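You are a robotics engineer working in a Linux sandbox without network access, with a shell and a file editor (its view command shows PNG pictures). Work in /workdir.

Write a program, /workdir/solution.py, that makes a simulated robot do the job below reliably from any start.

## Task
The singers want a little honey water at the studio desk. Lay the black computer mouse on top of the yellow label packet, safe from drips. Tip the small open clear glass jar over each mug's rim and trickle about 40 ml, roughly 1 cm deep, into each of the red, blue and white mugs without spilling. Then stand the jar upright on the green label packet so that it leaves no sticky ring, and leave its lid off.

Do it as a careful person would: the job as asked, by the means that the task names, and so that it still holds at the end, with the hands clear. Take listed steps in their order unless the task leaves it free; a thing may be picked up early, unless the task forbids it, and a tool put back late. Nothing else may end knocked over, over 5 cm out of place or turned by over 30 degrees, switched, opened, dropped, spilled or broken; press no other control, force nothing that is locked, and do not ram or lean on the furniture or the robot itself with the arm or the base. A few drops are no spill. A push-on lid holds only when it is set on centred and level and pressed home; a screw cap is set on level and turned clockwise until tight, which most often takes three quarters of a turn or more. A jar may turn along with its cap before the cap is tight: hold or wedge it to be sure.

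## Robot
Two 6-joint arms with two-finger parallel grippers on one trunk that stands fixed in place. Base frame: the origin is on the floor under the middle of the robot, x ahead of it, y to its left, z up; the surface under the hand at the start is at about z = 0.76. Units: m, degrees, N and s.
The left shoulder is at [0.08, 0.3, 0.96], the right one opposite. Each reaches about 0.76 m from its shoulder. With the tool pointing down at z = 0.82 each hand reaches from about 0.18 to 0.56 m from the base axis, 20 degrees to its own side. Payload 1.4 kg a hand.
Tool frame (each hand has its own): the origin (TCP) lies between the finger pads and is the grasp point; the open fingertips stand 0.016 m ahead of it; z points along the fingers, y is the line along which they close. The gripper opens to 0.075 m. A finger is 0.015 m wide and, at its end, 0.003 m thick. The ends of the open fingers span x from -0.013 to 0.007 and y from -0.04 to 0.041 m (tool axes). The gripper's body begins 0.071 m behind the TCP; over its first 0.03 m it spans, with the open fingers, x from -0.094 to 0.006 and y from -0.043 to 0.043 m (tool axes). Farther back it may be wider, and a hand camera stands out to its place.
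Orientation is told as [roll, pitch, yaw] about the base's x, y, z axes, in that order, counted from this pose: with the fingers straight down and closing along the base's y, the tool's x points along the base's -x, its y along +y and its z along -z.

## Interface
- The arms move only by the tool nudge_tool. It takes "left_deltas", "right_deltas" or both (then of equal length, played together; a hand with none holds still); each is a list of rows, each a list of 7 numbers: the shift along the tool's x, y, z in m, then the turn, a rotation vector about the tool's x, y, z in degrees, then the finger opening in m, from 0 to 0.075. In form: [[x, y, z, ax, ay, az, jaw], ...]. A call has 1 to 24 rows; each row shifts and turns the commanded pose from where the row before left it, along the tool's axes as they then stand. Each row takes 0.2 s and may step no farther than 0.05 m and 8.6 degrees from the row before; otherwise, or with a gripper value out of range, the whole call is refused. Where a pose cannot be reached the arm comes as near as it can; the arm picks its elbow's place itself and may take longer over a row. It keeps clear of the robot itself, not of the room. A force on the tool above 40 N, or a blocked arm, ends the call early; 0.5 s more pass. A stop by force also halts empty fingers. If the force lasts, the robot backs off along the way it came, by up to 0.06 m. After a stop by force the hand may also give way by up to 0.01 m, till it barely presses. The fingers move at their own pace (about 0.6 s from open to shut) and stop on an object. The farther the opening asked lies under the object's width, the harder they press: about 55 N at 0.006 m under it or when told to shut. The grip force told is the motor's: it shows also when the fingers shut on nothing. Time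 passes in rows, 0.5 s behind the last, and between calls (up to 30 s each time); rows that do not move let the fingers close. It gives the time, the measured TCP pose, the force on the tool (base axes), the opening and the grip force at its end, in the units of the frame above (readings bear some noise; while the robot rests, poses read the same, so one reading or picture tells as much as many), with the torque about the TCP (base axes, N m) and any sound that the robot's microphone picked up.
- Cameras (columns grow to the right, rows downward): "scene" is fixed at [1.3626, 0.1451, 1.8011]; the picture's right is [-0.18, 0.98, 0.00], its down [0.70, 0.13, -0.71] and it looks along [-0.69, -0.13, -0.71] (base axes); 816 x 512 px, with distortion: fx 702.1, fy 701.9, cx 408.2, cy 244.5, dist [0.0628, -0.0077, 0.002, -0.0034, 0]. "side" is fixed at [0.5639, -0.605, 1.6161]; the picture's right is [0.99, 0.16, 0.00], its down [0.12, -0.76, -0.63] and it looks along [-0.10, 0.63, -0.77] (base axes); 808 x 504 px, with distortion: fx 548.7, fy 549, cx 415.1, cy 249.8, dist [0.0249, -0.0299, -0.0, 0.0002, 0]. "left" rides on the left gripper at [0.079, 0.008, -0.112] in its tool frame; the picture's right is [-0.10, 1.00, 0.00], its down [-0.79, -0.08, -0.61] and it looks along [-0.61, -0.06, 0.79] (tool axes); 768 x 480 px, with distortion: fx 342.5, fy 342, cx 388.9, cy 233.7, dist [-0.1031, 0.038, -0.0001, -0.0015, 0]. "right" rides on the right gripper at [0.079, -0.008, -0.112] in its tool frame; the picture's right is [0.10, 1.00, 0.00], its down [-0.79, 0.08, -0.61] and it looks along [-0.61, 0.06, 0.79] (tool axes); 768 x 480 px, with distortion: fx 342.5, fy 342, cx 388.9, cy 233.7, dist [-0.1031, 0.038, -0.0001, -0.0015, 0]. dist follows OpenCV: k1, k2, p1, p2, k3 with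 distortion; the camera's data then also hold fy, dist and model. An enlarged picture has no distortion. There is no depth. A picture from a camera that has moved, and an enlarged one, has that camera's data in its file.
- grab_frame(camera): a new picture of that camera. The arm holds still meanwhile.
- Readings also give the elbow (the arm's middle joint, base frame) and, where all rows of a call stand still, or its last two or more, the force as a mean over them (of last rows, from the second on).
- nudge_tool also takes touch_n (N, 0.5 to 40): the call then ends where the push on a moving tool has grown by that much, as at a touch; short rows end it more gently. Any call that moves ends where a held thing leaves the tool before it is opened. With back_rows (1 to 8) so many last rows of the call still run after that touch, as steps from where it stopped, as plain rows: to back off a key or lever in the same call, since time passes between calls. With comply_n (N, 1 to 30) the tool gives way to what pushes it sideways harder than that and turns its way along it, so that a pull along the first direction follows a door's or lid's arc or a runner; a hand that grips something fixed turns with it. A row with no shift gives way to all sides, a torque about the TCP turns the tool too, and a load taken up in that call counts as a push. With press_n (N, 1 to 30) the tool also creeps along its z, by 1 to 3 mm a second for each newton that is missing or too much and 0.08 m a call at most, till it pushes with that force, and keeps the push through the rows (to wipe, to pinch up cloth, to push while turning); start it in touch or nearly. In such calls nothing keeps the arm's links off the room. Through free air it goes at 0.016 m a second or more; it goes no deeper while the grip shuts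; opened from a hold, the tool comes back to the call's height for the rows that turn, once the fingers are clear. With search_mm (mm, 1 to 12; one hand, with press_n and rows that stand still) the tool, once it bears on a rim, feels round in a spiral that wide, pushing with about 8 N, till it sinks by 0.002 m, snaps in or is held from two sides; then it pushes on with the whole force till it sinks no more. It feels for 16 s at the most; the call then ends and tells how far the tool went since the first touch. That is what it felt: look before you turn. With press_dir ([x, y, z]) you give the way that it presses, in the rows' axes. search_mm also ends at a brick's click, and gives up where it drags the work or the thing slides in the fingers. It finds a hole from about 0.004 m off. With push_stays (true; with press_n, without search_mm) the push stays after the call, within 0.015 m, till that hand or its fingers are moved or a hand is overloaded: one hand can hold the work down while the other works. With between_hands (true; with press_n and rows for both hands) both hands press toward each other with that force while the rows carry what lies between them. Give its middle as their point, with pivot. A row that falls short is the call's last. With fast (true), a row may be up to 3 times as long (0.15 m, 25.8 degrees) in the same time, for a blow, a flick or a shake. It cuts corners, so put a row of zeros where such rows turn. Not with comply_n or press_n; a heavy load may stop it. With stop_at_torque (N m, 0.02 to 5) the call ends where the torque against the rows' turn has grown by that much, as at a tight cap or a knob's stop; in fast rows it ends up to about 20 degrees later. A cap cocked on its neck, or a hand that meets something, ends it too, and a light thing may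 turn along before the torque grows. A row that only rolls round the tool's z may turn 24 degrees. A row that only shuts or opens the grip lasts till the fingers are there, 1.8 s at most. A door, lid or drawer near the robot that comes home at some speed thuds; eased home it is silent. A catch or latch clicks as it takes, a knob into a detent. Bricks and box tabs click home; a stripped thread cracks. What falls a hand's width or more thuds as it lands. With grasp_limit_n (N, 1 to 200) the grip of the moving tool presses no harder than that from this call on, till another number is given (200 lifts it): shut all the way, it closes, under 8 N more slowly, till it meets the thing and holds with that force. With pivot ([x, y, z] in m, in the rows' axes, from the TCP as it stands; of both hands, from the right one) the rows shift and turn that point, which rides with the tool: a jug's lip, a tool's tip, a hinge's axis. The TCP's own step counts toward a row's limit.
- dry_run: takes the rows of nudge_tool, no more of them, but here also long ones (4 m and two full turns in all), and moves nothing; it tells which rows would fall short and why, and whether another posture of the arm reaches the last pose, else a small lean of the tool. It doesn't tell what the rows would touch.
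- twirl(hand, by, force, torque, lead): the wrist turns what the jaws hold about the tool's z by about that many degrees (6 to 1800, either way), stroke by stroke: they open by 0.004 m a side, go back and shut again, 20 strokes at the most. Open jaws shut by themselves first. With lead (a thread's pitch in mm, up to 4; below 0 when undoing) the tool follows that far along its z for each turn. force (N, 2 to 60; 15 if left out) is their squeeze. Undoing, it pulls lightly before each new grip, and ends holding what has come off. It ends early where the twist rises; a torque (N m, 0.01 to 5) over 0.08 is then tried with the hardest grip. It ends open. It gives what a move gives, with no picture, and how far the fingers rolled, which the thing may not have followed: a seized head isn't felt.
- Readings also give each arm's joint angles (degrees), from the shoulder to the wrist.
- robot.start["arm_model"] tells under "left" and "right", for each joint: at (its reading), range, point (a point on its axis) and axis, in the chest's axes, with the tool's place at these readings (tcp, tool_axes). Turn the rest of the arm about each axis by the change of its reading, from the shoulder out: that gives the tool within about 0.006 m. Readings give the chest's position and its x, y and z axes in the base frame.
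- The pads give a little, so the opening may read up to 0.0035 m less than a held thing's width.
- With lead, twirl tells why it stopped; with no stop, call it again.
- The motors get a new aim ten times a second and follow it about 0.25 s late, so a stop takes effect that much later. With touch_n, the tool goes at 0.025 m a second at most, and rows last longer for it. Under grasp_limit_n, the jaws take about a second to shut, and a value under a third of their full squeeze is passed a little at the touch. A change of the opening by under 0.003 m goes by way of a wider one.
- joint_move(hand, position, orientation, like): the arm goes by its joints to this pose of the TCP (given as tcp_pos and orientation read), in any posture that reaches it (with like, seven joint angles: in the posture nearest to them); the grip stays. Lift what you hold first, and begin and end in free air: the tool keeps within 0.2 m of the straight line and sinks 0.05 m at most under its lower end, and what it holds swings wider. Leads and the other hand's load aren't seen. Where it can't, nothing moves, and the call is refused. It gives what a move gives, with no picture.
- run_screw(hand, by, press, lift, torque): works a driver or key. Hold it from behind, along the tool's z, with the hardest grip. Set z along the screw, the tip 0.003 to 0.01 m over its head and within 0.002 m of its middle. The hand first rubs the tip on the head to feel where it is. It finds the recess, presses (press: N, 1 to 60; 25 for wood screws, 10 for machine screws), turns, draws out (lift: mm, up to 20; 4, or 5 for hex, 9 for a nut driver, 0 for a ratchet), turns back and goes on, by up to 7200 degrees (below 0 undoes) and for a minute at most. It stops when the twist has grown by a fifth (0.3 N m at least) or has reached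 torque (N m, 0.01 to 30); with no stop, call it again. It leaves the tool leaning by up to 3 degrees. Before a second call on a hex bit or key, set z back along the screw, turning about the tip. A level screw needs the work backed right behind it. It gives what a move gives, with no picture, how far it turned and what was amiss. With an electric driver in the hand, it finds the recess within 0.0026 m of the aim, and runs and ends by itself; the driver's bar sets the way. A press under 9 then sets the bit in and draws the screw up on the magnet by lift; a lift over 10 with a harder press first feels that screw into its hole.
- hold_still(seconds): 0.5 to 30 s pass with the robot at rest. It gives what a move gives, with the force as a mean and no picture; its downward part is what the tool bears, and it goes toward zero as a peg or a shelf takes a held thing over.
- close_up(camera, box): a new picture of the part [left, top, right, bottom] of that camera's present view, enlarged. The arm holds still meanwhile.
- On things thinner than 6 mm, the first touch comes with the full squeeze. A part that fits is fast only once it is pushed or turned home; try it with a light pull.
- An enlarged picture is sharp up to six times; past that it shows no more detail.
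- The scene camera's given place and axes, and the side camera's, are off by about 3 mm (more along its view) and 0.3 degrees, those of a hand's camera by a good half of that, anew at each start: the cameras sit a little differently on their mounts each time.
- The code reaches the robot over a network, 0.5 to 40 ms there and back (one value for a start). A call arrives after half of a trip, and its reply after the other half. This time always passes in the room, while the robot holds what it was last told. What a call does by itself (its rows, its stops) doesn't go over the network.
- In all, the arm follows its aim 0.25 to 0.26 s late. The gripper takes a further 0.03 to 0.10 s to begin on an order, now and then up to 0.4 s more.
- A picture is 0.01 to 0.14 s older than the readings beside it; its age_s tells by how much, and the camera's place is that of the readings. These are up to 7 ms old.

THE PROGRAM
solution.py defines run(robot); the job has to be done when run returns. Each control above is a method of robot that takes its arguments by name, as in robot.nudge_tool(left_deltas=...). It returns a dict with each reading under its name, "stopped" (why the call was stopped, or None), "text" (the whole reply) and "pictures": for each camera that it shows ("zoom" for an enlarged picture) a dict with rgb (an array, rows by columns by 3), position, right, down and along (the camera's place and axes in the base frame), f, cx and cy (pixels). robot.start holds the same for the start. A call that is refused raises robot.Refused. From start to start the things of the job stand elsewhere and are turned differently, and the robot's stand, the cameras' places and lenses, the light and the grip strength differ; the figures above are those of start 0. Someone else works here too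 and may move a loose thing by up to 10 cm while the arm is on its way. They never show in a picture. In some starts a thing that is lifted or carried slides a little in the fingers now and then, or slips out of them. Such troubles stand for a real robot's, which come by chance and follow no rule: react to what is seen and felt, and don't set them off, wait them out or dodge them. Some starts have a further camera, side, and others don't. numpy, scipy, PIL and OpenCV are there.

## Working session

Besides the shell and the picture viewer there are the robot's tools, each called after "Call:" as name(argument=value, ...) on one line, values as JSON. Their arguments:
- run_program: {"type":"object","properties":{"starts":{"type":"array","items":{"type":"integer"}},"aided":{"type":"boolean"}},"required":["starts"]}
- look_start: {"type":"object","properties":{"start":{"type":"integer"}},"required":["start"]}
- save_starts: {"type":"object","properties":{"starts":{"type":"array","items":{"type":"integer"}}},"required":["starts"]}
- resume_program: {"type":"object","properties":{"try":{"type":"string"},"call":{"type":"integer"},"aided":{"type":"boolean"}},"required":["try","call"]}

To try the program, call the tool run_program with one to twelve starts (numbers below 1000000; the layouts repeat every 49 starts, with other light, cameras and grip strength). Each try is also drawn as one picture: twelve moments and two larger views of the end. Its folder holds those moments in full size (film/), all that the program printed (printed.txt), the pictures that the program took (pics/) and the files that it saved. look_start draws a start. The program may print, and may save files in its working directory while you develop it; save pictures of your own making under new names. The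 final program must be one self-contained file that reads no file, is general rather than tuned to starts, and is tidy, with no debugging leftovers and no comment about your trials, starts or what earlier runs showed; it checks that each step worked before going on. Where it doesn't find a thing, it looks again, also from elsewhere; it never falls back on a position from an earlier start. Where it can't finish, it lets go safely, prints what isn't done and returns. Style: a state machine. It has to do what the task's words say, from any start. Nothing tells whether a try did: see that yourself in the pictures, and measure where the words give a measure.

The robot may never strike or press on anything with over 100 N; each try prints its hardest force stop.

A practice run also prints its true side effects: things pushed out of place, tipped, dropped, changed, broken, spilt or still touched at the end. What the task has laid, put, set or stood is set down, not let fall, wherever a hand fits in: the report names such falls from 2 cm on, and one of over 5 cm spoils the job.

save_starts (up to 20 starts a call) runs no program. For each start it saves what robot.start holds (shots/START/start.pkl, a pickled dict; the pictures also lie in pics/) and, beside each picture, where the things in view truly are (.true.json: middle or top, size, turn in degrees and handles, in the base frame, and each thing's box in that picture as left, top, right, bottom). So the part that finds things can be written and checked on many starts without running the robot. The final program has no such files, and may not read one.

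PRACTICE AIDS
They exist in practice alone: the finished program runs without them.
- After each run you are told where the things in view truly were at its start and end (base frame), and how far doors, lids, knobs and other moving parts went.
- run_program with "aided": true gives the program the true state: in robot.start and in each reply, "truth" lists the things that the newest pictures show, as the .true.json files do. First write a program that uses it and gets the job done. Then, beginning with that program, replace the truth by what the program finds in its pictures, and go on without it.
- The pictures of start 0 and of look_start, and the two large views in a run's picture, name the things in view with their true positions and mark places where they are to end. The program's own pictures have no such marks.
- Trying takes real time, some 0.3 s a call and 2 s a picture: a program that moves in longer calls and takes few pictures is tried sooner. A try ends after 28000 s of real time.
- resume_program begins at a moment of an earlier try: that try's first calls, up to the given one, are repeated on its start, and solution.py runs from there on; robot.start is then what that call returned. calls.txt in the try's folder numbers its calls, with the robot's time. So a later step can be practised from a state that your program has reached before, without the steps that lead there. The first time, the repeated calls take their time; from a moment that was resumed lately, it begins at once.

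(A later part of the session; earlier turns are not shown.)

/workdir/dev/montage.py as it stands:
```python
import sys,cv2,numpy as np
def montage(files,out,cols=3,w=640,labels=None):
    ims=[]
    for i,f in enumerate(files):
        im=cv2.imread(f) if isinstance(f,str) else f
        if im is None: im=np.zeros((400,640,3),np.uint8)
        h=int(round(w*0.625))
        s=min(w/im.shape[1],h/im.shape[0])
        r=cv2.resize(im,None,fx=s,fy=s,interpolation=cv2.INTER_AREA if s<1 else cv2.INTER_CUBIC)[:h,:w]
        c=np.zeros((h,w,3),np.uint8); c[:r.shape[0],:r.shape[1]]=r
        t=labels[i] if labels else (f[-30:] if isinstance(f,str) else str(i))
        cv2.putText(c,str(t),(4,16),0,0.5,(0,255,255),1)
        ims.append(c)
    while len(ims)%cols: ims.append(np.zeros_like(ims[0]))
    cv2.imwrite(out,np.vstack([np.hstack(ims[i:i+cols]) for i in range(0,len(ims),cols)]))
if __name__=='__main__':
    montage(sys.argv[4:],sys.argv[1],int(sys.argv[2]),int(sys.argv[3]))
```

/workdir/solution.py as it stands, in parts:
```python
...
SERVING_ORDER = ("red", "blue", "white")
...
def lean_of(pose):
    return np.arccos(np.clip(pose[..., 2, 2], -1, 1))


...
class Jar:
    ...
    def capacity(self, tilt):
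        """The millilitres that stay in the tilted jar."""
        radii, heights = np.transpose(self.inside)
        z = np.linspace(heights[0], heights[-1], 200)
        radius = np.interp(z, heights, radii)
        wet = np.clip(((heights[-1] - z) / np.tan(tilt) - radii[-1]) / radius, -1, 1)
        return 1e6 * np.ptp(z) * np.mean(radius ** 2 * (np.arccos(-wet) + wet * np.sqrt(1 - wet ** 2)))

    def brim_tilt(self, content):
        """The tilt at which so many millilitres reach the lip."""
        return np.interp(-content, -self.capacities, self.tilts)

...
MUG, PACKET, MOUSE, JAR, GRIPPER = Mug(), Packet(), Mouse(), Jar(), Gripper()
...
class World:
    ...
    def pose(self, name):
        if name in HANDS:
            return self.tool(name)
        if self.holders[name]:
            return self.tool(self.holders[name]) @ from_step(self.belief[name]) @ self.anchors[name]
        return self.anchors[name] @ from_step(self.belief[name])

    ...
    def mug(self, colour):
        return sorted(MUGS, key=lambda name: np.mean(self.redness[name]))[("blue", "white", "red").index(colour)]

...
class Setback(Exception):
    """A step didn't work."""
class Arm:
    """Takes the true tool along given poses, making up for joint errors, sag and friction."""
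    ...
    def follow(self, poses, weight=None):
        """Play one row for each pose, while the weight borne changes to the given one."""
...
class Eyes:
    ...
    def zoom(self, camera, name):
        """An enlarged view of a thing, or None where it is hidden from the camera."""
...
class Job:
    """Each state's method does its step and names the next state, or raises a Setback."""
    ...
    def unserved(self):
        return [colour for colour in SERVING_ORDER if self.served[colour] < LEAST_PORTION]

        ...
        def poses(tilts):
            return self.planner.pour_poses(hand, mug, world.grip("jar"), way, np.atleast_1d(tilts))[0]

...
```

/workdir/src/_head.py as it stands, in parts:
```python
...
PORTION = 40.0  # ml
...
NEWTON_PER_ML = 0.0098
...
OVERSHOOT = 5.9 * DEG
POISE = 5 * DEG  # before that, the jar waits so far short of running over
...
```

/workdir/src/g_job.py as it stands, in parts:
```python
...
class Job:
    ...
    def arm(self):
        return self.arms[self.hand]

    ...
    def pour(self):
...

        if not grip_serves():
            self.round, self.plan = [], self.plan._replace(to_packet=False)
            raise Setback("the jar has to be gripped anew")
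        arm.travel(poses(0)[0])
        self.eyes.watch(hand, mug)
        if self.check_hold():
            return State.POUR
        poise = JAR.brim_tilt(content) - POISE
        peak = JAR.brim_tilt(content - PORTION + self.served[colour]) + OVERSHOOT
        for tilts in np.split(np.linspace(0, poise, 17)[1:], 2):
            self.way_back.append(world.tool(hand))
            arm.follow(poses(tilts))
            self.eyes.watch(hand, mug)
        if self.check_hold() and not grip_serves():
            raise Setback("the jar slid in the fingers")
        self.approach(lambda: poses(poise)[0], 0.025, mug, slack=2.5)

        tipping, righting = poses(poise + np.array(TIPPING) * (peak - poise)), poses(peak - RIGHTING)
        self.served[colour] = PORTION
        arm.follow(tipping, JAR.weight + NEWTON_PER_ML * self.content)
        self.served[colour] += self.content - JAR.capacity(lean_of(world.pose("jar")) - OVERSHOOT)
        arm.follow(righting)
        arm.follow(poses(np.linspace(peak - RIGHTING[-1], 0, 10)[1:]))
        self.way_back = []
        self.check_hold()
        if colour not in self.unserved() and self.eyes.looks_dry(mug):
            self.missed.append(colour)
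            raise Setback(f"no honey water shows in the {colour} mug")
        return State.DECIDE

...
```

```bash
cd /workdir && ls runs/035_start539022/pics | grep png | tail -5; P=runs/035_start539022/pics; python3 - <<'EOF'
import glob,cv2,sys
sys.path.insert(0,'dev')
from montage import montage
F=sorted(glob.glob('/workdir/runs/035_start539022/pics/*.png'))[-4:]
print(F)
montage(F,'/workdir/out/m2.png',2,760)
EOF
grep -n "def confine" -B30 -A14 src/a_geometry.py | head -120; grep -n "^[A-Z_, ]* = " src/_head.py
```

```text
128_zoom.png
129_side.png
130_scene.png
131_left.png
['/workdir/runs/035_start539022/pics/128_zoom.png', '/workdir/runs/035_start539022/pics/129_side.png', '/workdir/runs/035_start539022/pics/130_scene.png', '/workdir/runs/035_start539022/pics/131_left.png']
104-        dip = elbow @ shift(lengths[2]) @ spin(Y, q[3])
105-        swing = dip @ shift(lengths[3]) @ spin(Z, q[4])
106-        tool = swing @ spin(X, q[5]) @ spin(Y, np.pi / 2) @ shift(*-self.wrist)
107-        return shoulder, elbow, dip, swing, tool
108-
109-    def tool(self, joints):
110-        return self.frames(joints)[-1]
111-
112-    def levers(self, joints, point):
113-        """The torque on each joint for a newton of weight at a point of the tool."""
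114-        heights = carry(self.tool(joints + 1e-5 * np.eye(7, 6)), point[None])[:, 0, 2]
115-        return (heights[6] - heights[:6]) / 1e-5
116-
117-    def solve(self, pose):
118-        """Joint angles for a tool pose, and the reach that is left over (below 0: too far)."""
119-        offset, upper, fore, link = self.lengths
120-        wrist = carry(pose, self.wrist[None])[..., 0, :] - self.foot
121-        swing = np.arctan2(wrist[..., 1], wrist[..., 0])
122-        local = spin(Z, -swing) @ pose
123-        dip = np.arctan2(-local[..., 2, 2], local[..., 0, 2])
124-        aside = np.arcsin(np.clip(local[..., 1, 2], -1, 1))
125-        roll = np.arctan2(local[..., 1, 0], local[..., 1, 1])
126-        out = np.hypot(wrist[..., 0], wrist[..., 1]) - offset - link * np.cos(dip)
127-        up = wrist[..., 2] + link * np.sin(dip)
128-        span = np.hypot(out, up)
129-        elbow = np.arccos(np.clip((span ** 2 - upper ** 2 - fore ** 2) / (2 * upper * fore), -1, 1))
130-        shoulder = -np.arctan2(up, out) - np.arctan2(fore * np.sin(elbow), upper + fore * np.cos(elbow))
131-        joints = np.stack([swing, shoulder, elbow, wrap(dip - shoulder - elbow), aside, roll], -1)
132-        return joints, upper + fore - span
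133-
134:    def confine(self, joints):
135-        """The nearest joint angles within the limits."""
136-        return np.clip(joints + BEND * max(LEAST_ELBOW - joints[2], 0), *self.limits.T)
137-
138-    def drawn_in(self, poses):
139-        """Poses moved toward the arm's foot as far as it takes to keep the elbow bent, and by how much."""
140-        joints, spare = self.solve(poses)
141-        inward = np.maximum(np.maximum(0.4 * (0.026 - spare), 0.009 - spare), 0)
142-        return shift(-inward * np.cos(joints[..., 0]), -inward * np.sin(joints[..., 0])) @ poses, inward
143-
144-    def sweep(self, first, last, steps):
145-        """Poses from first (left out) to last on which the wrist goes round the arm's foot."""
146-        swings = self.solve(np.array([first, last]))[0][:, 0]
147-        ends = spin(Z, -swings) @ shift(*-self.foot) @ np.array([first, last]) @ shift(*self.wrist)
148-        way = between(*ends, max(steps, abs(swings[1] - swings[0]) / (4 * DEG), apart(*ends, 0.02, 7 * DEG)))
16:X, Y, Z = 0, 1, 2
17:DEG = np.pi / 180
18:HANDS = ("left", "right")
19:DESK_Z = 0.76
22:SERVING_ORDER = ("red", "blue", "white")
23:PORTION = 40.0  # ml
24:LEAST_PORTION = 30.0
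25:NEWTON_PER_ML = 0.0098
26:GOALS = {"mouse": "yellow packet", "jar": "green packet"}
27:MOST_SETBACKS = 9
30:FIXED_MOUNT_ERROR = np.array([0.003, 0.003, 0.006, 0.3 * DEG, 0.3 * DEG, 0.3 * DEG])
31:HAND_MOUNT_ERROR = np.array([0.0015, 0.0015, 0.002, 0.17 * DEG, 0.17 * DEG, 0.17 * DEG])
32:ARM_ERRORS = {"offset": np.full(6, 2.2 * DEG), "play": np.full(6, 0.7 * DEG),
34:PLAY_TRAVEL = 30 * DEG  # the joints' play is new after so much travel
37:OPEN = 0.075
38:LEAST_HOLD = 0.03  # fingers that are closer than this are empty
39:FRICTION = np.array([0.17, 0.55, 0.38, 0.37, 0.25, 0.23]) * DEG  # by so much a moving joint trails at least
40:LOAD_FRICTION = 0.15 * DEG  # and by so much more for each N m of load
41:STIFFNESS = np.array([80.0, 80.0, 80.0, 10.0, 10.0, 10.0])  # of the joints, N m a radian
42:LEAST_ELBOW = 20 * DEG  # a straighter arm sways
43:BEND = np.array([0, -0.49, 1, -0.51, 0, 0])  # bends the elbow so that the tool only draws in
44:LINK_BALLS = [np.array([(x, 0, 0, 0.05) for x in (0.07, 0.135, 0.2, 0.264)]),
48:IN_GRIP = np.array([1, 0, 1, 0, 1, 0])  # the shifts and turns, in tool axes, that the jaws leave a thing
51:CRUISE_Z = DESK_Z + 0.127  # hands and loads travel above this height
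52:BACK = 0.045  # an open hand comes and goes along its fingers for this far
53:NEAR_ENOUGH = np.array([0.004, 0.002, 0.004, 2 * DEG, 2 * DEG, 2 * DEG])  # in tool axes
54:PARKED = 50 * DEG  # outward swing of an arm that is out of the way
57:LOOKOUTS = [(PARKED, False), (-10 * DEG, False), (10 * DEG, True),
62:OVERSHOOT = 5.9 * DEG
63:POISE = 5 * DEG  # before that, the jar waits so far short of running over
64:TIPPING = (0.25, 0.55, 0.8, 0.97, 1, 1)  # share of the way from there, row by row
65:RIGHTING = np.array([7, 15, 23, 30, 35, 38]) * DEG
66:RIM_GAP = 0.015  # between the rims and the lowest point of jar and hand
```

View /workdir/out/m2.png

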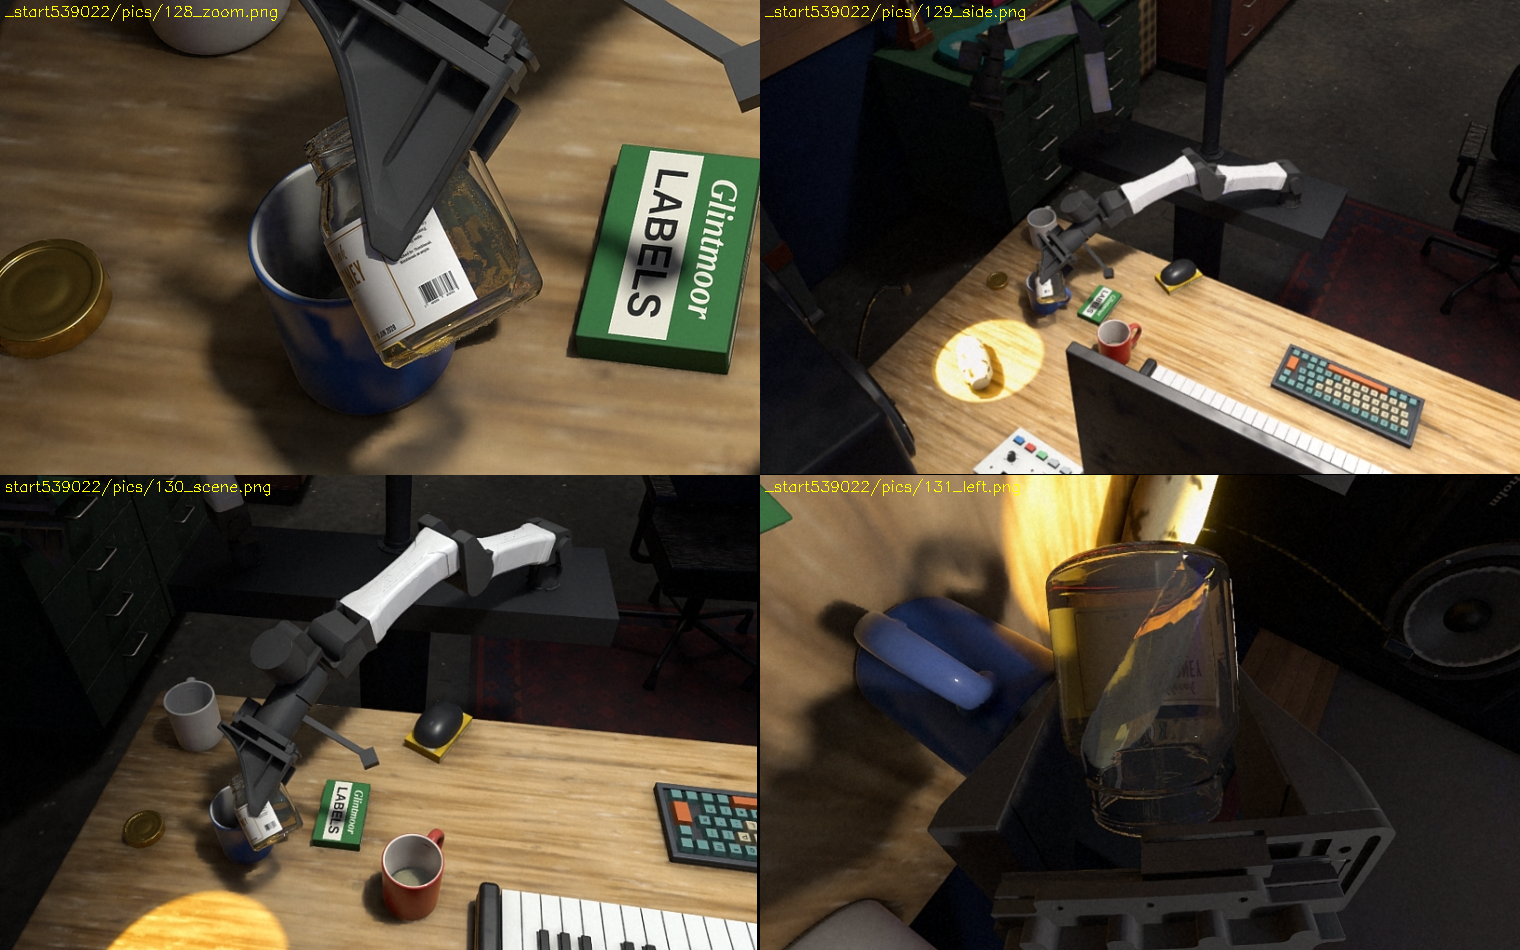

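View /workdir/runs/034_start441017/film.png

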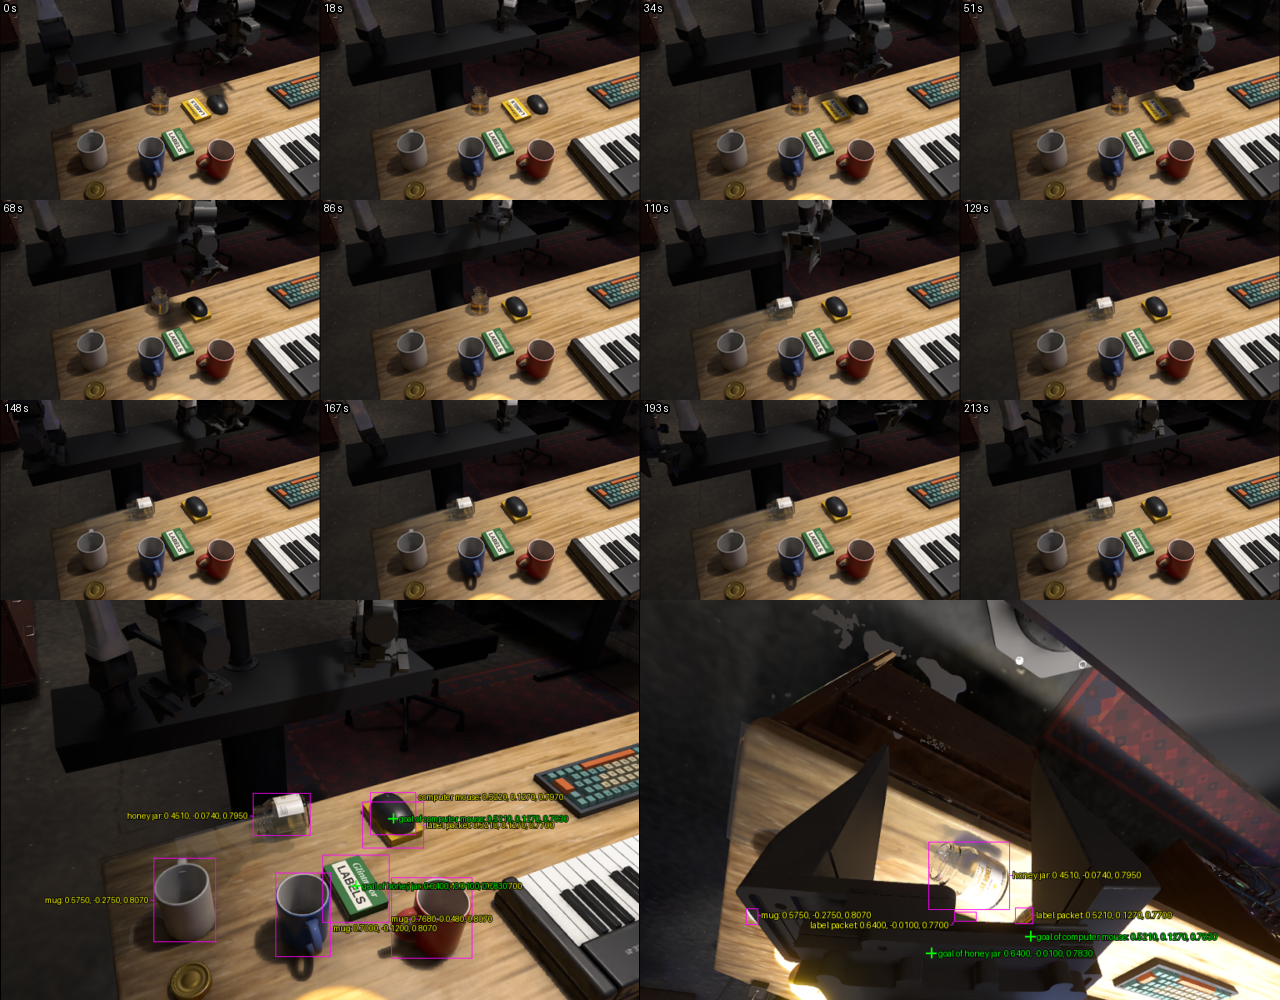

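```bash
cd /workdir && sed -n 58,90p runs/034_start441017/calls.txt | tr '\n' ';'; ls runs/034_start441017/pics | grep png | sed -n 30,52p | tr '\n' ' '; grep -n "def raised" -A16 src/f_plan.py
```

```text
58 86.3 s grab_frame;59 87.2 s grab_frame;60 90.0 s nudge_tool;61 90.0 s grab_frame;62 92.0 s nudge_tool;63 92.0 s grab_frame;64 94.2 s nudge_tool;65 94.2 s grab_frame;66 96.2 s nudge_tool;67 96.2 s grab_frame;68 96.9 s close_up;69 98.4 s nudge_tool;70 98.4 s grab_frame;71 100.3 s nudge_tool;72 100.3 s grab_frame;73 100.9 s close_up;74 102.6 s nudge_tool;75 104.0 s nudge_tool;76 107.8 s nudge_tool;77 109.5 s nudge_tool;78 110.8 s nudge_tool;79 116.2 s nudge_tool;80 117.3 s nudge_tool;81 117.3 s grab_frame;82 118.7 s nudge_tool;83 118.7 s grab_frame;84 118.7 s close_up;85 118.8 s grab_frame;86 119.8 s close_up;87 119.9 s close_up;88 120.1 s close_up;89 120.3 s close_up;90 120.4 s grab_frame;062_zoom.png 063_zoom.png 064_scene.png 065_side.png 070_left.png 071_left.png 073_left.png 076_left.png 078_left.png 080_left.png 081_zoom.png 084_left.png 086_left.png 087_zoom.png 098_left.png 100_right.png 101_zoom.png 102_scene.png 103_zoom.png 104_zoom.png 105_zoom.png 106_zoom.png 107_side.png 66:    def raised(self, hand, tools, name=None, grips=None):
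67-        """Tool poses lifted, with their load, to the height of travel."""
68-        low = lowest(tools, self.hand_balls)
69-        if name:
70-            low = np.minimum(low, lowest(tools @ inverse(grips), SHAPES[name].balls))
71-        return self.world.chains[hand].drawn_in(shift(z=np.maximum(CRUISE_Z - low, 0)) @ tools)[0]
72-
73-    def strain(self, hand, ways):
74-        """The cost of each way (a row of tool poses) for nearing the limits of what the arm can do."""
75-        chain = self.world.chains[hand]
76-        joints, spare = chain.solve(ways)
77-        readings = joints - self.world.belief["offset", hand]
78-        rooms = np.delete(np.concatenate([readings - chain.limits[:, 0], chain.limits[:, 1] - readings], -1), 2, -1)
79-        gaps = body_distance(carry(chain.tool(readings), self.hand_balls[:, :3])) - self.hand_balls[:, 3]
80-        return (shortfall(rooms.min((1, 2)), 14 * DEG, 0) + shortfall(spare.min(1), 0.02, 0.001)
81-                + shortfall(gaps.min((1, 2)), 0.035, 0))
82-
```

```bash
cd /workdir && python3 - <<'EOF'
p='src/g_job.py'; s=open(p).read()
a='''        poise = JAR.brim_tilt(content) - POISE
        peak = JAR.brim_tilt(content - PORTION + self.served[colour]) + OVERSHOOT
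'''
b='''        rest = content - PORTION + self.served[colour]
        poise, peak = JAR.brim_tilt(content) - POISE, JAR.brim_tilt(rest) + OVERSHOOT
'''
assert a in s; s=s.replace(a,b)
a='''        self.served[colour] = PORTION
        arm.follow(tipping, JAR.weight + NEWTON_PER_ML * self.content)
        self.served[colour] += self.content - JAR.capacity(lean_of(world.pose("jar")) - OVERSHOOT)
'''
b='''        try:
            arm.follow(tipping, JAR.weight + NEWTON_PER_ML * rest)
        finally:  # a tipping that is cut short gives less
            self.served[colour] += max(0.0, content - JAR.capacity(lean_of(world.pose("jar")) - OVERSHOOT))
'''
assert a in s; s=s.replace(a,b); open(p,'w').write(s)
EOF
cat dev/final.sh; dev/final.sh; diff dev/solution_034.py solution.py; cat src/_head.py src/f_plan.py
```

```text
#!/bin/bash
cd /workdir; python3 - <<'P'
import glob
open('solution.py','w').write('\n\n\n'.join(open(f).read().strip('\n') for f in sorted(glob.glob('src/*.py')))+'\n')
P
1545,1546c1545,1546
<         poise = JAR.brim_tilt(content) - POISE
<         peak = JAR.brim_tilt(content - PORTION + self.served[colour]) + OVERSHOOT
---
>         rest = content - PORTION + self.served[colour]
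>         poise, peak = JAR.brim_tilt(content) - POISE, JAR.brim_tilt(rest) + OVERSHOOT
1556,1558c1556,1559
<         self.served[colour] = PORTION
<         arm.follow(tipping, JAR.weight + NEWTON_PER_ML * self.content)
<         self.served[colour] += self.content - JAR.capacity(lean_of(world.pose("jar")) - OVERSHOOT)
---
>         try:
>             arm.follow(tipping, JAR.weight + NEWTON_PER_ML * rest)
>         finally:  # a tipping that is cut short gives less
>             self.served[colour] += max(0.0, content - JAR.capacity(lean_of(world.pose("jar")) - OVERSHOOT))
"""Lays the mouse on the yellow packet, pours honey water into three mugs, stands the jar on the green packet.

A Kalman filter fits outline models of the things to the pictures of all cameras, and so learns both
where the things are and how far the arms truly are from their readings. A planner picks grips and
pouring poses with room to spare, and a state machine (Job) carries the steps out and checks them.
"""
from collections import namedtuple
from enum import Enum, auto

import cv2
import numpy as np
from scipy.linalg import block_diag
from scipy.spatial import KDTree
from scipy.spatial.transform import Rotation

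X, Y, Z = 0, 1, 2
DEG = np.pi / 180
HANDS = ("left", "right")
DESK_Z = 0.76

# The job.
SERVING_ORDER = ("red", "blue", "white")
PORTION = 40.0  # ml
LEAST_PORTION = 30.0
NEWTON_PER_ML = 0.0098
GOALS = {"mouse": "yellow packet", "jar": "green packet"}
MOST_SETBACKS = 9

# Standard deviations of what the readings and the cameras' data get wrong.
FIXED_MOUNT_ERROR = np.array([0.003, 0.003, 0.006, 0.3 * DEG, 0.3 * DEG, 0.3 * DEG])
HAND_MOUNT_ERROR = np.array([0.0015, 0.0015, 0.002, 0.17 * DEG, 0.17 * DEG, 0.17 * DEG])
ARM_ERRORS = {"offset": np.full(6, 2.2 * DEG), "play": np.full(6, 0.7 * DEG),
              "flex": np.array([0.2, 0.2, 0.2, 0.6, 0.6, 0.6]) * DEG}  # flex: for each N m of load
PLAY_TRAVEL = 30 * DEG  # the joints' play is new after so much travel

# The arms.
OPEN = 0.075
LEAST_HOLD = 0.03  # fingers that are closer than this are empty
FRICTION = np.array([0.17, 0.55, 0.38, 0.37, 0.25, 0.23]) * DEG  # by so much a moving joint trails at least
LOAD_FRICTION = 0.15 * DEG  # and by so much more for each N m of load
STIFFNESS = np.array([80.0, 80.0, 80.0, 10.0, 10.0, 10.0])  # of the joints, N m a radian
LEAST_ELBOW = 20 * DEG  # a straighter arm sways
BEND = np.array([0, -0.49, 1, -0.51, 0, 0])  # bends the elbow so that the tool only draws in
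LINK_BALLS = [np.array([(x, 0, 0, 0.05) for x in (0.07, 0.135, 0.2, 0.264)]),
              np.array([(0.06, 0, 0.045, 0.045), (0.11, 0, 0.035, 0.04), (0.16, 0, 0.022, 0.04),
                        (0.21, 0, 0.01, 0.04), (0.252, 0, 0, 0.048)]),
              np.array([(0.035, 0, 0.05, 0.04), (0.074, 0, 0.06, 0.044)])]
IN_GRIP = np.array([1, 0, 1, 0, 1, 0])  # the shifts and turns, in tool axes, that the jaws leave a thing

# The ways of the hands.
CRUISE_Z = DESK_Z + 0.127  # hands and loads travel above this height
BACK = 0.045  # an open hand comes and goes along its fingers for this far
NEAR_ENOUGH = np.array([0.004, 0.002, 0.004, 2 * DEG, 2 * DEG, 2 * DEG])  # in tool axes
PARKED = 50 * DEG  # outward swing of an arm that is out of the way

# From where the hands search the desk: the arms' outward swing, and whether they look close to the robot.
LOOKOUTS = [(PARKED, False), (-10 * DEG, False), (10 * DEG, True),
            (85 * DEG, False), (20 * DEG, False), (-25 * DEG, True)]

# A thin stream creeps down the outside of the glass, so a portion is started and cut off briskly:
# the jar is tipped beyond the angle at which it would hold what is to stay in it, for a set time.
OVERSHOOT = 5.9 * DEG
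POISE = 5 * DEG  # before that, the jar waits so far short of running over
TIPPING = (0.25, 0.55, 0.8, 0.97, 1, 1)  # share of the way from there, row by row
RIGHTING = np.array([7, 15, 23, 30, 35, 38]) * DEG
RIM_GAP = 0.015  # between the rims and the lowest point of jar and hand



# ----------------------------------------------------------------------------------------------
# Planning. Candidates are weighed by a cost that grows as joints near their limits and as the arm
# nears other things; it is infinite for what can't be done. A grip is a tool pose in a thing's frame.
# ----------------------------------------------------------------------------------------------

# side: 1 tips the jar to the hand's left, -1 to its right; forward: turned so far toward the fingertips;
# heading: of the stream, from the arm's outward direction.
Pour = namedtuple("Pour", "side forward heading")

# How to take a thing, how many mugs to serve with that grip, and whether it then goes to its packet.
Plan = namedtuple("Plan", "cost hand grip count to_packet", defaults=(np.inf, None, None, 0, True))

# Height, dip and cost of the grips round the jar. Higher ones reach farther, and hold less surely.
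JAR_GRIPS = [(0.044, 29 * DEG, 0.0), (0.039, 35 * DEG, 0.1), (0.037, 42 * DEG, 1.0),
             (0.050, 25 * DEG, 1.5), (0.056, 22 * DEG, 6.0)]
REGRIP_COST = 14.0
EARLY_COST = 15.0  # of standing the jar on its packet before all mugs are served
CLUTTER_HEIGHT = 0.025  # taken for what lies on the desk and has no model


def shortfall(room, ample, least):
    """The cost of having less room than ample; it climbs steeply near the least that will do."""
    lack = np.clip((ample - room) / (ample - least), 0, 1)
    return np.where(room > least, 4 * lack ** 2 + 30 * lack ** 8, np.inf)


def lowest(poses, balls):
    return (carry(poses, balls[:, :3])[..., 2] - balls[:, 3]).min(-1)


def body_distance(points):
    """Distance from the zone round its pedestal and its arms' feet, out of which the robot keeps its hands."""
    from_foot = np.hypot(points[..., 0] - 0.06, np.abs(points[..., 1]) - 0.3)
    return np.minimum(box_distance(points, (-0.157, -0.427, 0), (0.157, 0.427, 0.863)),
                      prism_distance(from_foot - 0.056, points[..., 2], 0, 0.99))


def stretch(first, last, count):
    """For each pair of poses that are turned alike, so many on the line between them."""
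    shares = np.linspace(0, 1, count)[:, None, None]
    return first[:, None] * (1 - shares) + last[:, None] * shares


class Planner:
    def __init__(self, world):
        self.world = world
        self.hand_balls = GRIPPER.balls(OPEN)

    def swung(self, hand, outward):
        return shift(*self.world.chains[hand].foot) @ spin(Z, outward if hand == "left" else -outward)

    def lookout(self, hand, outward, close=False):
        """A high pose of the hand, from which its camera sees the desk. The jar stays upright."""
        if self.world.held(hand) != "jar":
            reach, height, dip = (0.21, -0.01, 95 * DEG) if close else (0.33, 0.04, 70 * DEG)
            return self.swung(hand, outward) @ shift(reach, 0, height) @ pointing(0, dip)
        grip = self.world.grip("jar")
        return (self.swung(hand, outward) @ shift(0.42, 0, 0.03)
                @ spin(Z, -bearing(grip[:3, 2])) @ shift(*-grip[:3, 3]) @ grip)

    def lookout_for(self, hand, name):
        swing = bearing(self.world.pose(name)[:3, 3] - self.world.chains[hand].foot)
        return self.lookout(hand, swing if hand == "left" else -swing)

    def raised(self, hand, tools, name=None, grips=None):
        """Tool poses lifted, with their load, to the height of travel."""
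        low = lowest(tools, self.hand_balls)
        if name:
            low = np.minimum(low, lowest(tools @ inverse(grips), SHAPES[name].balls))
        return self.world.chains[hand].drawn_in(shift(z=np.maximum(CRUISE_Z - low, 0)) @ tools)[0]

    def strain(self, hand, ways):
        """The cost of each way (a row of tool poses) for nearing the limits of what the arm can do."""
        chain = self.world.chains[hand]
        joints, spare = chain.solve(ways)
        readings = joints - self.world.belief["offset", hand]
        rooms = np.delete(np.concatenate([readings - chain.limits[:, 0], chain.limits[:, 1] - readings], -1), 2, -1)
        gaps = body_distance(carry(chain.tool(readings), self.hand_balls[:, :3])) - self.hand_balls[:, 3]
        return (shortfall(rooms.min((1, 2)), 14 * DEG, 0) + shortfall(spare.min(1), 0.02, 0.001)
                + shortfall(gaps.min((1, 2)), 0.035, 0))

    def crowding(self, hand, ways, name):
        """The cost of each way for the arm's nearness to the desk, the other arm and all things but one."""
        world = self.world
        centres, radii = world.arm_balls(hand, ways, OPEN)
        beside_other = carry(inverse(self.swung(HANDS[hand == "left"], PARKED)), centres)
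        gaps = [world.distance(other, centres) for other in world.standing() if other != name]
        gaps.append(box_distance(beside_other, (-0.1, -0.08, -0.1), (0.38, 0.08, 0.5)))
        cost = sum(shortfall((gap - radii).min((1, 2)), 0.016, -0.002) for gap in gaps)
        return cost + shortfall((centres[..., 2] - radii)[..., radii > 0].min((1, 2)) - DESK_Z, 0.006, -0.006)

    def site_costs(self, hand, name, places, grips):
        """The cost of taking a thing up at each place, or of leaving it there, with each grip."""
        world = self.world
        places, grips = np.broadcast_arrays(places, grips)
        tools = places @ grips
        backs = tools @ shift(z=-BACK)
        loaded = stretch(tools, self.raised(hand, tools, name, grips), 6)
        empty = stretch(backs, tools, 4)[:, 1:3], stretch(backs, self.raised(hand, backs), 5)
        ways = np.concatenate([loaded, *empty], 1)
        costs = self.strain(hand, ways)
        open_ = np.isfinite(costs)
        if open_.any():
            costs[open_] += self.crowding(hand, ways[open_], name)
            load = carry((loaded @ inverse(grips)[:, None])[open_], SHAPES[name].balls[:, :3])
            for other in world.standing():
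                if other != name and SHAPES[other] is not PACKET:
                    costs[open_] += shortfall(world.distance(other, load).min((1, 2)), 0.008, -0.012)
        return costs

    def setting(self, hand, name, grip, place=None):
        """The cost of the best way to leave a thing at a place (or on its packet), and its pose in that frame."""
        leans = [0, -4 * DEG, 4 * DEG] if self.world.held(hand) else [0]
        along, turn, lean = grid([0, -0.012, 0.012], np.arange(0, 360, 5) * DEG, leans)
        spots = shift(along) @ spin(Z, turn) @ grip @ spin(Y, lean) @ inverse(grip)
        costs = (self.site_costs(hand, name, (self.world.goal(name) if place is None else place) @ spots, grip)
                 + 80 * np.abs(along) + np.abs(lean) / DEG + 2 * (name == "mouse") * np.cos(turn) ** 2)
        return costs.min(), spots[np.argmin(costs)]

    def overhang(self, tools, clutter):
        """The cost of each tool pose for bringing the hand's body low over what else lies on the desk."""
        body = np.array(GRIPPER.body)
        centres = carry(stretch(tools @ shift(z=-BACK), tools, 3), body[:, :3])
        aside = KDTree(clutter[:, :2]).query(centres[..., :2])[0] - 0.004
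        room = (prism_distance(aside, centres[..., 2], 0, DESK_Z + CLUTTER_HEIGHT) - body[:, 3]).min((1, 2))
        return 10 * shortfall(room, 0.035, -0.04)

    def plan_mouse(self, clutter):
        """The best way to take the mouse to its packet: across its waist, with the fingertips on the desk."""
        end, skew, roll, dip = (DEG * angle for angle in grid([-90, 90], range(-12, 13, 6), range(-6, 7, 3),
                                                              range(40, 101, 5)))
        grips = spin(Z, end + skew) @ spin(X, roll) @ pointing(0, dip) @ shift(z=-0.008)
        grips = shift(z=-lowest(grips, self.hand_balls[self.hand_balls[:, 3] == 0])) @ grips
        awkwardness = (skew / (8 * DEG)) ** 2 + (roll / (2.5 * DEG)) ** 2 + ((dip - 75 * DEG) / (30 * DEG)) ** 2
        awkwardness += self.overhang(self.world.pose("mouse") @ grips, clutter)
        best = Plan()
        for hand in HANDS:
            costs = self.site_costs(hand, "mouse", self.world.pose("mouse"), grips) + awkwardness
            for k in np.argsort(costs)[:25]:
                if costs[k] < best.cost:
                    plan = Plan(costs[k] + self.setting(hand, "mouse", grips[k])[0], hand, grips[k])
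                    best = min(best, plan, key=lambda plan: plan.cost)
        return best

    def pour_poses(self, hand, mug, grip, pour, tilts):
        """Tool poses with the lip over the mug and all above the rims, and how far they are short of its middle."""
        side, forward, heading = (np.asarray(value)[..., None] for value in pour)
        chain, centre = self.world.chains[hand], self.world.pose(mug)[:3, 3]
        jars = (shift(*centre) @ spin(Z, bearing(centre - chain.foot) + side * heading)
                @ shift(-0.004) @ spin(Y, tilts) @ shift(-JAR.lip_radius, 0, -JAR.height)
                @ spin(Z, side * (forward - np.pi / 2) - bearing(grip[:3, 2])))
        low = np.minimum(lowest(jars, JAR.balls), lowest(jars @ grip, self.hand_balls))
        floor = np.interp(tilts, [0, 45 * DEG], [CRUISE_Z, centre[2] + MUG.height + RIM_GAP])
        return chain.drawn_in(shift(z=floor - low) @ jars @ grip)

    def pour_costs(self, hand, mug, grip, content, pours):
        """The cost of pouring a portion of the content in each way. The stream has to miss the lower finger."""
        pours = Pour(*np.atleast_1d(*pours))
        tilts = np.r_[np.linspace(0, JAR.brim_tilt(content), 4), JAR.brim_tilt(content - PORTION) + OVERSHOOT]
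        ways, short = self.pour_poses(hand, mug, grip, pours, tilts)
        stream = spin(Z, bearing(grip[:3, 2]) + pours.side * (np.pi / 2 - pours.forward)) @ shift(0.038, 0, 0.093)
        gaps = np.linalg.norm(stream[:, None, :3, 3] - carry(grip, GRIPPER.crests(JAR.width)), axis=2).min(1)
        return (self.strain(hand, ways) + shortfall(gaps, 0.016, 0.005) + shortfall(-short[:, 3:].max(1), 0, -0.025)
                + np.abs(pours.forward - 15 * DEG) / (10 * DEG) + ((pours.heading - 95 * DEG) / (70 * DEG)) ** 2)

    def pouring(self, hand, mug, grip, content):
        """The cost of the best way to pour into a mug, and that way."""
        pours = Pour(*grid([1, -1], np.r_[-3:16:3, 22, 30] * DEG, np.arange(20, 171, 6) * DEG))
        costs = self.pour_costs(hand, mug, grip, content, pours)
        return costs.min(), Pour(*(value[np.argmin(costs)] for value in pours))

    def plan_jar(self, mugs, content):
        """The first leg of the best way to serve the mugs. Where no grip reaches all, the jar is gripped anew."""
        options = []
        for hand in HANDS:
            for height, dip, cost in JAR_GRIPS:
                grips = shift(z=height) @ pointing(np.arange(0, 360, 4) * DEG, dip) @ shift(z=-0.004)
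                taking = self.site_costs(hand, "jar", self.world.pose("jar"), grips)
                taking += 0.3 * self.world.chains[hand].solve(self.world.pose("jar") @ grips)[0][:, 4] ** 2
                grip = grips[np.argmin(taking)]
                pours = [self.pouring(hand, mug, grip, content - k * PORTION)[0] for k, mug in enumerate(mugs)]
                sites = {False: taking.min() + cost / 2, True: self.setting(hand, "jar", grip)[0] + cost / 2}
                options.append((hand, grip, pours, sites))

        def best_leg(served, on_packet):
            return min((Plan(sites[on_packet] + sum(pours[served:count]) + sites[to_packet] + cost,
                             hand, grip, count, to_packet)
                        for hand, grip, pours, sites in options for (count, to_packet), cost in to_go.items()),
                       key=lambda plan: plan.cost)

        to_go = {(len(mugs), True): 0.0}
        for served in reversed(range(len(mugs))):
            for on_packet in (True, False):
                to_go[served, on_packet] = best_leg(served, on_packet).cost + REGRIP_COST + EARLY_COST * on_packet
        return best_leg(0, False)
```

```bash
cd /workdir && cat src/b_shapes.py | sed -n 1,260p
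```

```text
# ----------------------------------------------------------------------------------------------
# The things. Each has its origin in the middle of its underside. An outline is a pair of arrays:
# the points at which an eye sees edges, and the directions of those edges.
# ----------------------------------------------------------------------------------------------

def join(*outlines):
    return tuple(np.vstack(part) for part in zip(*outlines))


def line(start, end, spacing=0.004):
    start, end = np.array(start, float), np.array(end, float)
    count = max(1, round(np.linalg.norm(end - start) / spacing))
    share = (np.arange(count)[:, None] + 0.5) / count
    return start + (end - start) * share, np.tile(unit(end - start), (count, 1))


def arc(radius, height, middle=0.0, half_angle=np.pi, spacing=0.004):
    count = max(2, round(2 * half_angle * radius / spacing))
    angle = middle + half_angle * ((2 * np.arange(count) + 1) / count - 1)
    cos, sin, zero = np.cos(angle), np.sin(angle), np.zeros(count)
    return np.stack([radius * cos, radius * sin, zero + height], 1), np.stack([-sin, cos, zero], 1)


def bearing(vector):
    return np.arctan2(vector[..., 1], vector[..., 0])


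def flanks(eye, lower, upper):
    """Both side edges of a cone between two rings, each given as (radius, height)."""
    (r0, z0), (r1, z1) = lower, upper
    radius_at_eye = r0 + (r1 - r0) * (eye[2] - z0) / (z1 - z0)
    half_angle = np.arccos(np.clip(radius_at_eye / max(np.hypot(*eye[:2]), 1e-6), -1, 1))
    return join(*[line([r0 * np.cos(a), r0 * np.sin(a), z0], [r1 * np.cos(a), r1 * np.sin(a), z1])
                  for a in (bearing(eye) - half_angle, bearing(eye) + half_angle)])


def tube_edge(eye, outline, radius):
    """One edge of a round tube that runs along an outline; the radius's sign picks the side."""
    points, tangents = outline
    return points + radius * unit(np.cross(tangents, eye - points)), tangents


def prism_distance(aside, height, bottom, top):
    """Distance from an upright prism, given the distance from its ground plan."""
    above = np.maximum(height - top, bottom - height)
    return np.hypot(np.maximum(aside, 0), np.maximum(above, 0)) + np.minimum(np.maximum(aside, above), 0)


def box_distance(points, low, high):
    outside = np.maximum(points - np.asarray(high), np.asarray(low) - points)
    return np.linalg.norm(np.maximum(outside, 0), axis=-1) + np.minimum(outside.max(axis=-1), 0)


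class Mug:
    radius, height = 0.039, 0.095
    turns, least_tint, tint_weight, least_support = [0.0], 0.3, 0.3, 0.6
    handle_turns = spin(Z, np.arange(0, 360, 8) * DEG)
    handle = [(0.046, 0, 0.0785), (0.053, 0, 0.0805), (0.061, 0, 0.077), (0.068, 0, 0.068), (0.0715, 0, 0.057),
              (0.071, 0, 0.046), (0.066, 0, 0.035), (0.059, 0, 0.025), (0.05, 0, 0.019), (0.044, 0, 0.017)]

    def outline(self, eye):
        near = bearing(eye)
        return join(flanks(eye, (self.radius, 0.008), (self.radius, 0.088)),
                    arc(self.radius, 0.003, near, 1.3),
                    tube_edge(eye, arc(0.038, 0.0935, near + np.pi, 1.7), 0.0016),
                    tube_edge(eye, arc(0.038, 0.0935, near, 1.5), -0.0016))

    def handle_outline(self, eye):
        core = join(*[line(a, b) for a, b in zip(self.handle, self.handle[1:])])
        points, tangents = join(tube_edge(eye, core, 0.0055), tube_edge(eye, core, -0.0055))
        probes = points[:, None] + unit(eye - points)[:, None] * np.arange(0, 0.15, 0.005)[:, None]
        shown = ((np.hypot(probes[..., 0], probes[..., 1]) > self.radius) | (probes[..., 2] > self.height)).all(1)
        return points[shown], tangents[shown]

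    def skin(self, eye):
        """Points of the mouth, through which every mug shows its pale inside."""
        return np.vstack([arc(radius, self.height, spacing=0.012)[0] for radius in (0.014, 0.03)])

    def glaze(self, eye):
        """Points of the outside: the rim's bead, and the wall."""
        wall = [arc(self.radius, z, bearing(eye), 1.1, 0.012)[0] for z in np.linspace(0.012, 0.088, 6)]
        return np.vstack([arc(0.0396, 0.0935, bearing(eye), 1.4, 0.003)[0], *wall])

    def far_wall(self, eye):
        """Rows of points, from the bottom up, on the part of the inside that a portion wets."""
        return np.array([arc(0.0358, z, bearing(-eye), 0.35, 0.0008)[0] for z in np.arange(0.006, 0.026, 0.0005)])

    def distance(self, points):
        body = prism_distance(np.hypot(points[..., 0], points[..., 1]) - 0.04, points[..., 2], 0, self.height)
        loop = np.hypot(points[..., 0] - 0.044, np.maximum(np.abs(points[..., 2] - 0.052) - 0.004, 0)) - 0.033
        return np.minimum(body, prism_distance(loop, points[..., 1], -0.007, 0.007))


class Packet:
    half, height = np.array([0.055, 0.035]), 0.02
    turns, least_tint, tint_weight, least_support = np.arange(0, 360, 6) * DEG, 0.15, 0.5, 0.76

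    def outline(self, eye):
        corners = self.half * [(1, 1), (-1, 1), (-1, -1), (1, -1)]
        facing = [eye[0] > self.half[0], eye[1] > self.half[1], -eye[0] > self.half[0], -eye[1] > self.half[1]]
        parts = [line([-0.052, y, self.height], [0.052, y, self.height]) for y in (-0.0203, 0.0067)]
        for k in range(4):
            spacing = 0.008 if facing[k] else 0.004
            parts.append(line([*corners[k - 1], self.height], [*corners[k], self.height], spacing))
            if facing[k]:
                parts.append(line([*corners[k - 1], 0], [*corners[k], 0], 0.008))
            if facing[k] != facing[k - 3]:
                parts.append(line([*corners[k], 0], [*corners[k], self.height]))
        return join(*parts)

    def skin(self, eye):
        return np.vstack([line([-0.053, y, self.height], [0.053, y, self.height], 0.009)[0]
                          for y in (-0.031, -0.025, 0.031)])

    def distance(self, points):
        return box_distance(points, [*-self.half, 0], [*self.half, self.height])


class Mouse:
    width, height = 0.065, 0.035
    weight, balance = 0.9, 0.014
    touch = 0.005  # it holds only at its very foot, so the fingertips aim this far under the desk's top
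    turns, least_tint, tint_weight, least_support = np.arange(0, 180, 12) * DEG, 0.6, 0.3, 0.7
    rings = [(0.0335, 0.0508, 0.001), (0.0322, 0.0509, 0.0165), (0.0269, 0.0412, 0.027), (0.013, 0.023, 0.0338)]

    def __init__(self):
        circle = arc(1.0, 0, spacing=0.13)[0][:, :2]
        plan = np.sign(circle) * np.abs(circle) ** 0.77
        self.vertices = np.vstack([np.c_[plan * (a, b), np.full(len(plan), z)] for a, b, z in self.rings])
        self.balls = np.c_[self.vertices[::3], np.zeros(len(self.vertices[::3]))]

    def outline(self, eye):
        across = unit(np.cross(eye, [0.1, 0.2, 1]))
        rays = self.vertices - eye
        flat = rays @ np.stack([across, np.cross(unit(eye), across)], 1) / (rays @ unit(eye))[:, None]
        hull = cv2.convexHull(np.float32(1000 * flat), returnPoints=False).ravel()
        loop = np.r_[hull, hull[0]]
        way = np.r_[0, np.cumsum(np.linalg.norm(np.diff(flat[loop], axis=0), axis=1))]
        marks = np.stack([np.interp(np.linspace(0, way[-1], 73), way, axis) for axis in self.vertices[loop].T], 1)
        return (marks[1:] + marks[:-1]) / 2, unit(np.diff(marks, axis=0))

    def skin(self, eye):
        rim = self.outline(eye)[0][::4]
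        return np.vstack([rim.mean(0) + share * (rim - rim.mean(0)) for share in (0.55, 0.85)])

    def distance(self, points):
        aside = np.hypot(points[..., 0], np.maximum(np.abs(points[..., 1]) - 0.016, 0)) - 0.033
        slope = 0.75 * aside + 0.66 * (points[..., 2] - 0.018)
        return np.maximum(prism_distance(aside, points[..., 2], 0, self.height), slope)


class Jar:
    radius, height = 0.035, 0.096
    width, lip_radius, highest_grip, neck = 0.07, 0.026, 0.0625, 0.088
    weight, balance, touch = 1.67, 0.037, 0.0
    turns, least_tint, tint_weight, least_support = [0.0], 0.0, 0.1, 0.58
    inside = [(0.0323, 0.005), (0.0323, 0.065), (0.0245, 0.08), (0.0245, 0.096)]
    full_level = 0.0545

    def __init__(self):
        rings = [(0.035, 0.002), (0.035, 0.024), (0.035, 0.046), (0.035, 0.066), (0.029, 0.082), (0.028, 0.095)]
        points = np.vstack([arc(radius, z, spacing=0.018)[0] for radius, z in rings])
        self.balls = np.c_[points, np.zeros(len(points))]
        self.full = 1e6 * np.pi * self.inside[0][0] ** 2 * (self.full_level - self.inside[0][1])
        self.tilts = np.arange(30, 100) * DEG
        self.capacities = np.array([self.capacity(tilt) for tilt in self.tilts])

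    def capacity(self, tilt):
        """The millilitres that stay in the tilted jar."""
        radii, heights = np.transpose(self.inside)
        z = np.linspace(heights[0], heights[-1], 200)
        radius = np.interp(z, heights, radii)
        wet = np.clip(((heights[-1] - z) / np.tan(tilt) - radii[-1]) / radius, -1, 1)
        return 1e6 * np.ptp(z) * np.mean(radius ** 2 * (np.arccos(-wet) + wet * np.sqrt(1 - wet ** 2)))

    def brim_tilt(self, content):
        """The tilt at which so many millilitres reach the lip."""
        return np.interp(-content, -self.capacities, self.tilts)

    def outline(self, eye):
        near = bearing(eye)
        return join(flanks(eye, (self.radius, 0.007), (self.radius, 0.063)),
                    flanks(eye, (0.0342, 0.067), (0.028, 0.079)),
                    flanks(eye, (0.027, 0.083), (0.0272, 0.095)),
                    arc(0.034, 0.0035, near, 1.3),
                    tube_edge(eye, arc(0.0255, 0.0945, near + np.pi, 1.6), 0.0013),
                    arc(0.0255, 0.0955, near, 1.3),
                    arc(0.0283, 0.0812, near, 1.5))

    def skin(self, eye):
        return np.vstack([arc(self.radius, z, bearing(eye), 1.1, 0.015)[0] for z in (0.015, 0.03, 0.045, 0.06)])

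    def distance(self, points):
        radius = np.hypot(points[..., 0], points[..., 1])
        return np.minimum(prism_distance(radius - self.radius, points[..., 2], 0, 0.072),
                          prism_distance(radius - 0.029, points[..., 2], 0, self.height))


class Gripper:
    """The hand in the tool frame. A finger's y is counted outward from its pad."""
    pad_edge = np.array([(0.0052, 0, 0.0144), (-0.0038, 0, 0.0145), (-0.0192, 0, -0.0027), (-0.0342, 0, -0.0272)])
    back_edge = np.array([(0.0043, 0.0038, 0.0177), (0.0043, 0.0081, -0.007), (0.0043, 0.0111, -0.0152),
                          (0.0043, 0.0252, -0.0481)])
    ribs = [[(0.006, 0.002, 0.016), (0.006, 0.008, -0.009), (0.006, 0.026, -0.05), (0.006, 0.026, -0.072)],
            [(-0.005, 0.002, 0.016), (-0.02, 0.003, -0.003), (-0.05, 0.013, -0.045), (-0.09, 0.026, -0.06)],
            [(0.006, 0, 0.004), (0.006, 0, -0.06)], [(-0.02, 0.026, -0.064), (-0.09, 0.026, -0.072)]]
    body = [*[(x, y, -0.075, 0.014) for x in (-0.082, -0.056, -0.03, -0.006) for y in (-0.034, -0.011, 0.011, 0.034)],
            (-0.044, 0, -0.105, 0.034), (-0.044, 0, -0.135, 0.034), (-0.044, 0, -0.166, 0.036),
            (0.0, 0, -0.128, 0.012), (0.022, 0, -0.128, 0.012), (0.044, 0, -0.128, 0.012),
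            (0.064, 0, -0.126, 0.014), (0.086, -0.008, -0.121, 0.021), (0.086, 0.008, -0.121, 0.021)]

    @staticmethod
    def both_sides(points, opening):
        return [(np.asarray(points) + [0, opening / 2, 0]) * [1, side, 1] for side in (-1, 1)]

    def outline(self, opening):
        edges = self.both_sides(self.pad_edge, opening) + self.both_sides(self.back_edge, opening)
        return join(*[line(a, b, 0.003) for edge in edges for a, b in zip(edge, edge[1:])])

    def crests(self, opening):
        """Points along the fingers' edges that lie nearest to the mouth of a held jar."""
        ribs = self.both_sides(self.ribs[1], opening)
        return join(*[line(a, b) for rib in ribs for a, b in zip(rib, rib[1:])])[0]

    def pieces(self, opening):
        """Convex pieces that together block the hand camera's view."""
        root = [(-0.07, 0, -0.07), (0.006, 0, -0.07), (0.006, 0.028, -0.068), (-0.09, 0.028, -0.08)]
        plate = np.stack(grid([-0.09, 0.006], [-0.05, 0.05], [-0.12, -0.062]), 1)
        return [*self.both_sides([*self.pad_edge[:3], *self.back_edge[:2]], opening),
                *self.both_sides([*self.pad_edge[2:], *self.back_edge[1:], *root], opening), plate]

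    def balls(self, opening):
        """Balls (x, y, z, radius) that stand for the hand when clearances are worked out."""
        finger = [np.linspace(a, b, 1 + int(np.linalg.norm(np.subtract(a, b)) / 0.02), endpoint=False)
                  for rib in self.ribs for a, b in zip(rib, rib[1:] + rib[-1:])]
        points = np.vstack(self.both_sides(np.vstack(finger), opening))
        return np.vstack([np.c_[points, np.zeros(len(points))], self.body])


MUG, PACKET, MOUSE, JAR, GRIPPER = Mug(), Packet(), Mouse(), Jar(), Gripper()
MUGS = ["first mug", "second mug", "third mug"]
SHAPES = {**dict.fromkeys(MUGS, MUG), "green packet": PACKET, "yellow packet": PACKET, "mouse": MOUSE, "jar": JAR}
SKINS = {**dict.fromkeys(MUGS, "pale"), "green packet": "green", "yellow packet": "yellow",
         "mouse": "black", "jar": "wood"}
```

```bash
cd /workdir && cp solution.py dev/solution_036.py && cat >> solution.py <<'EOF'


_follow, _cuts, _jobs = Arm.follow, {"red": 2, "blue": 3, "white": 6}, []
def _cut(self, poses, weight=None):
    job = _jobs[0]
    if len(poses) == 6 and weight is not None:
        colour = job.unserved()[0]
        print("tipping", colour, {k: round(float(v), 1) for k, v in job.served.items()})
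        if colour in _cuts:
            _follow(self, poses[:_cuts.pop(colour)])
            raise Setback("test: tipping cut short")
    return _follow(self, poses, weight)
Arm.follow = _cut
def run(robot):
    _jobs.append(Job(robot)); _jobs[0].run(); print(_jobs[0].served)
    for c in SERVING_ORDER:
        for cam in _jobs[0].world.fixed: _jobs[0].eyes.zoom(cam, _jobs[0].world.mug(c))
EOF
```

```text
(no output)
```

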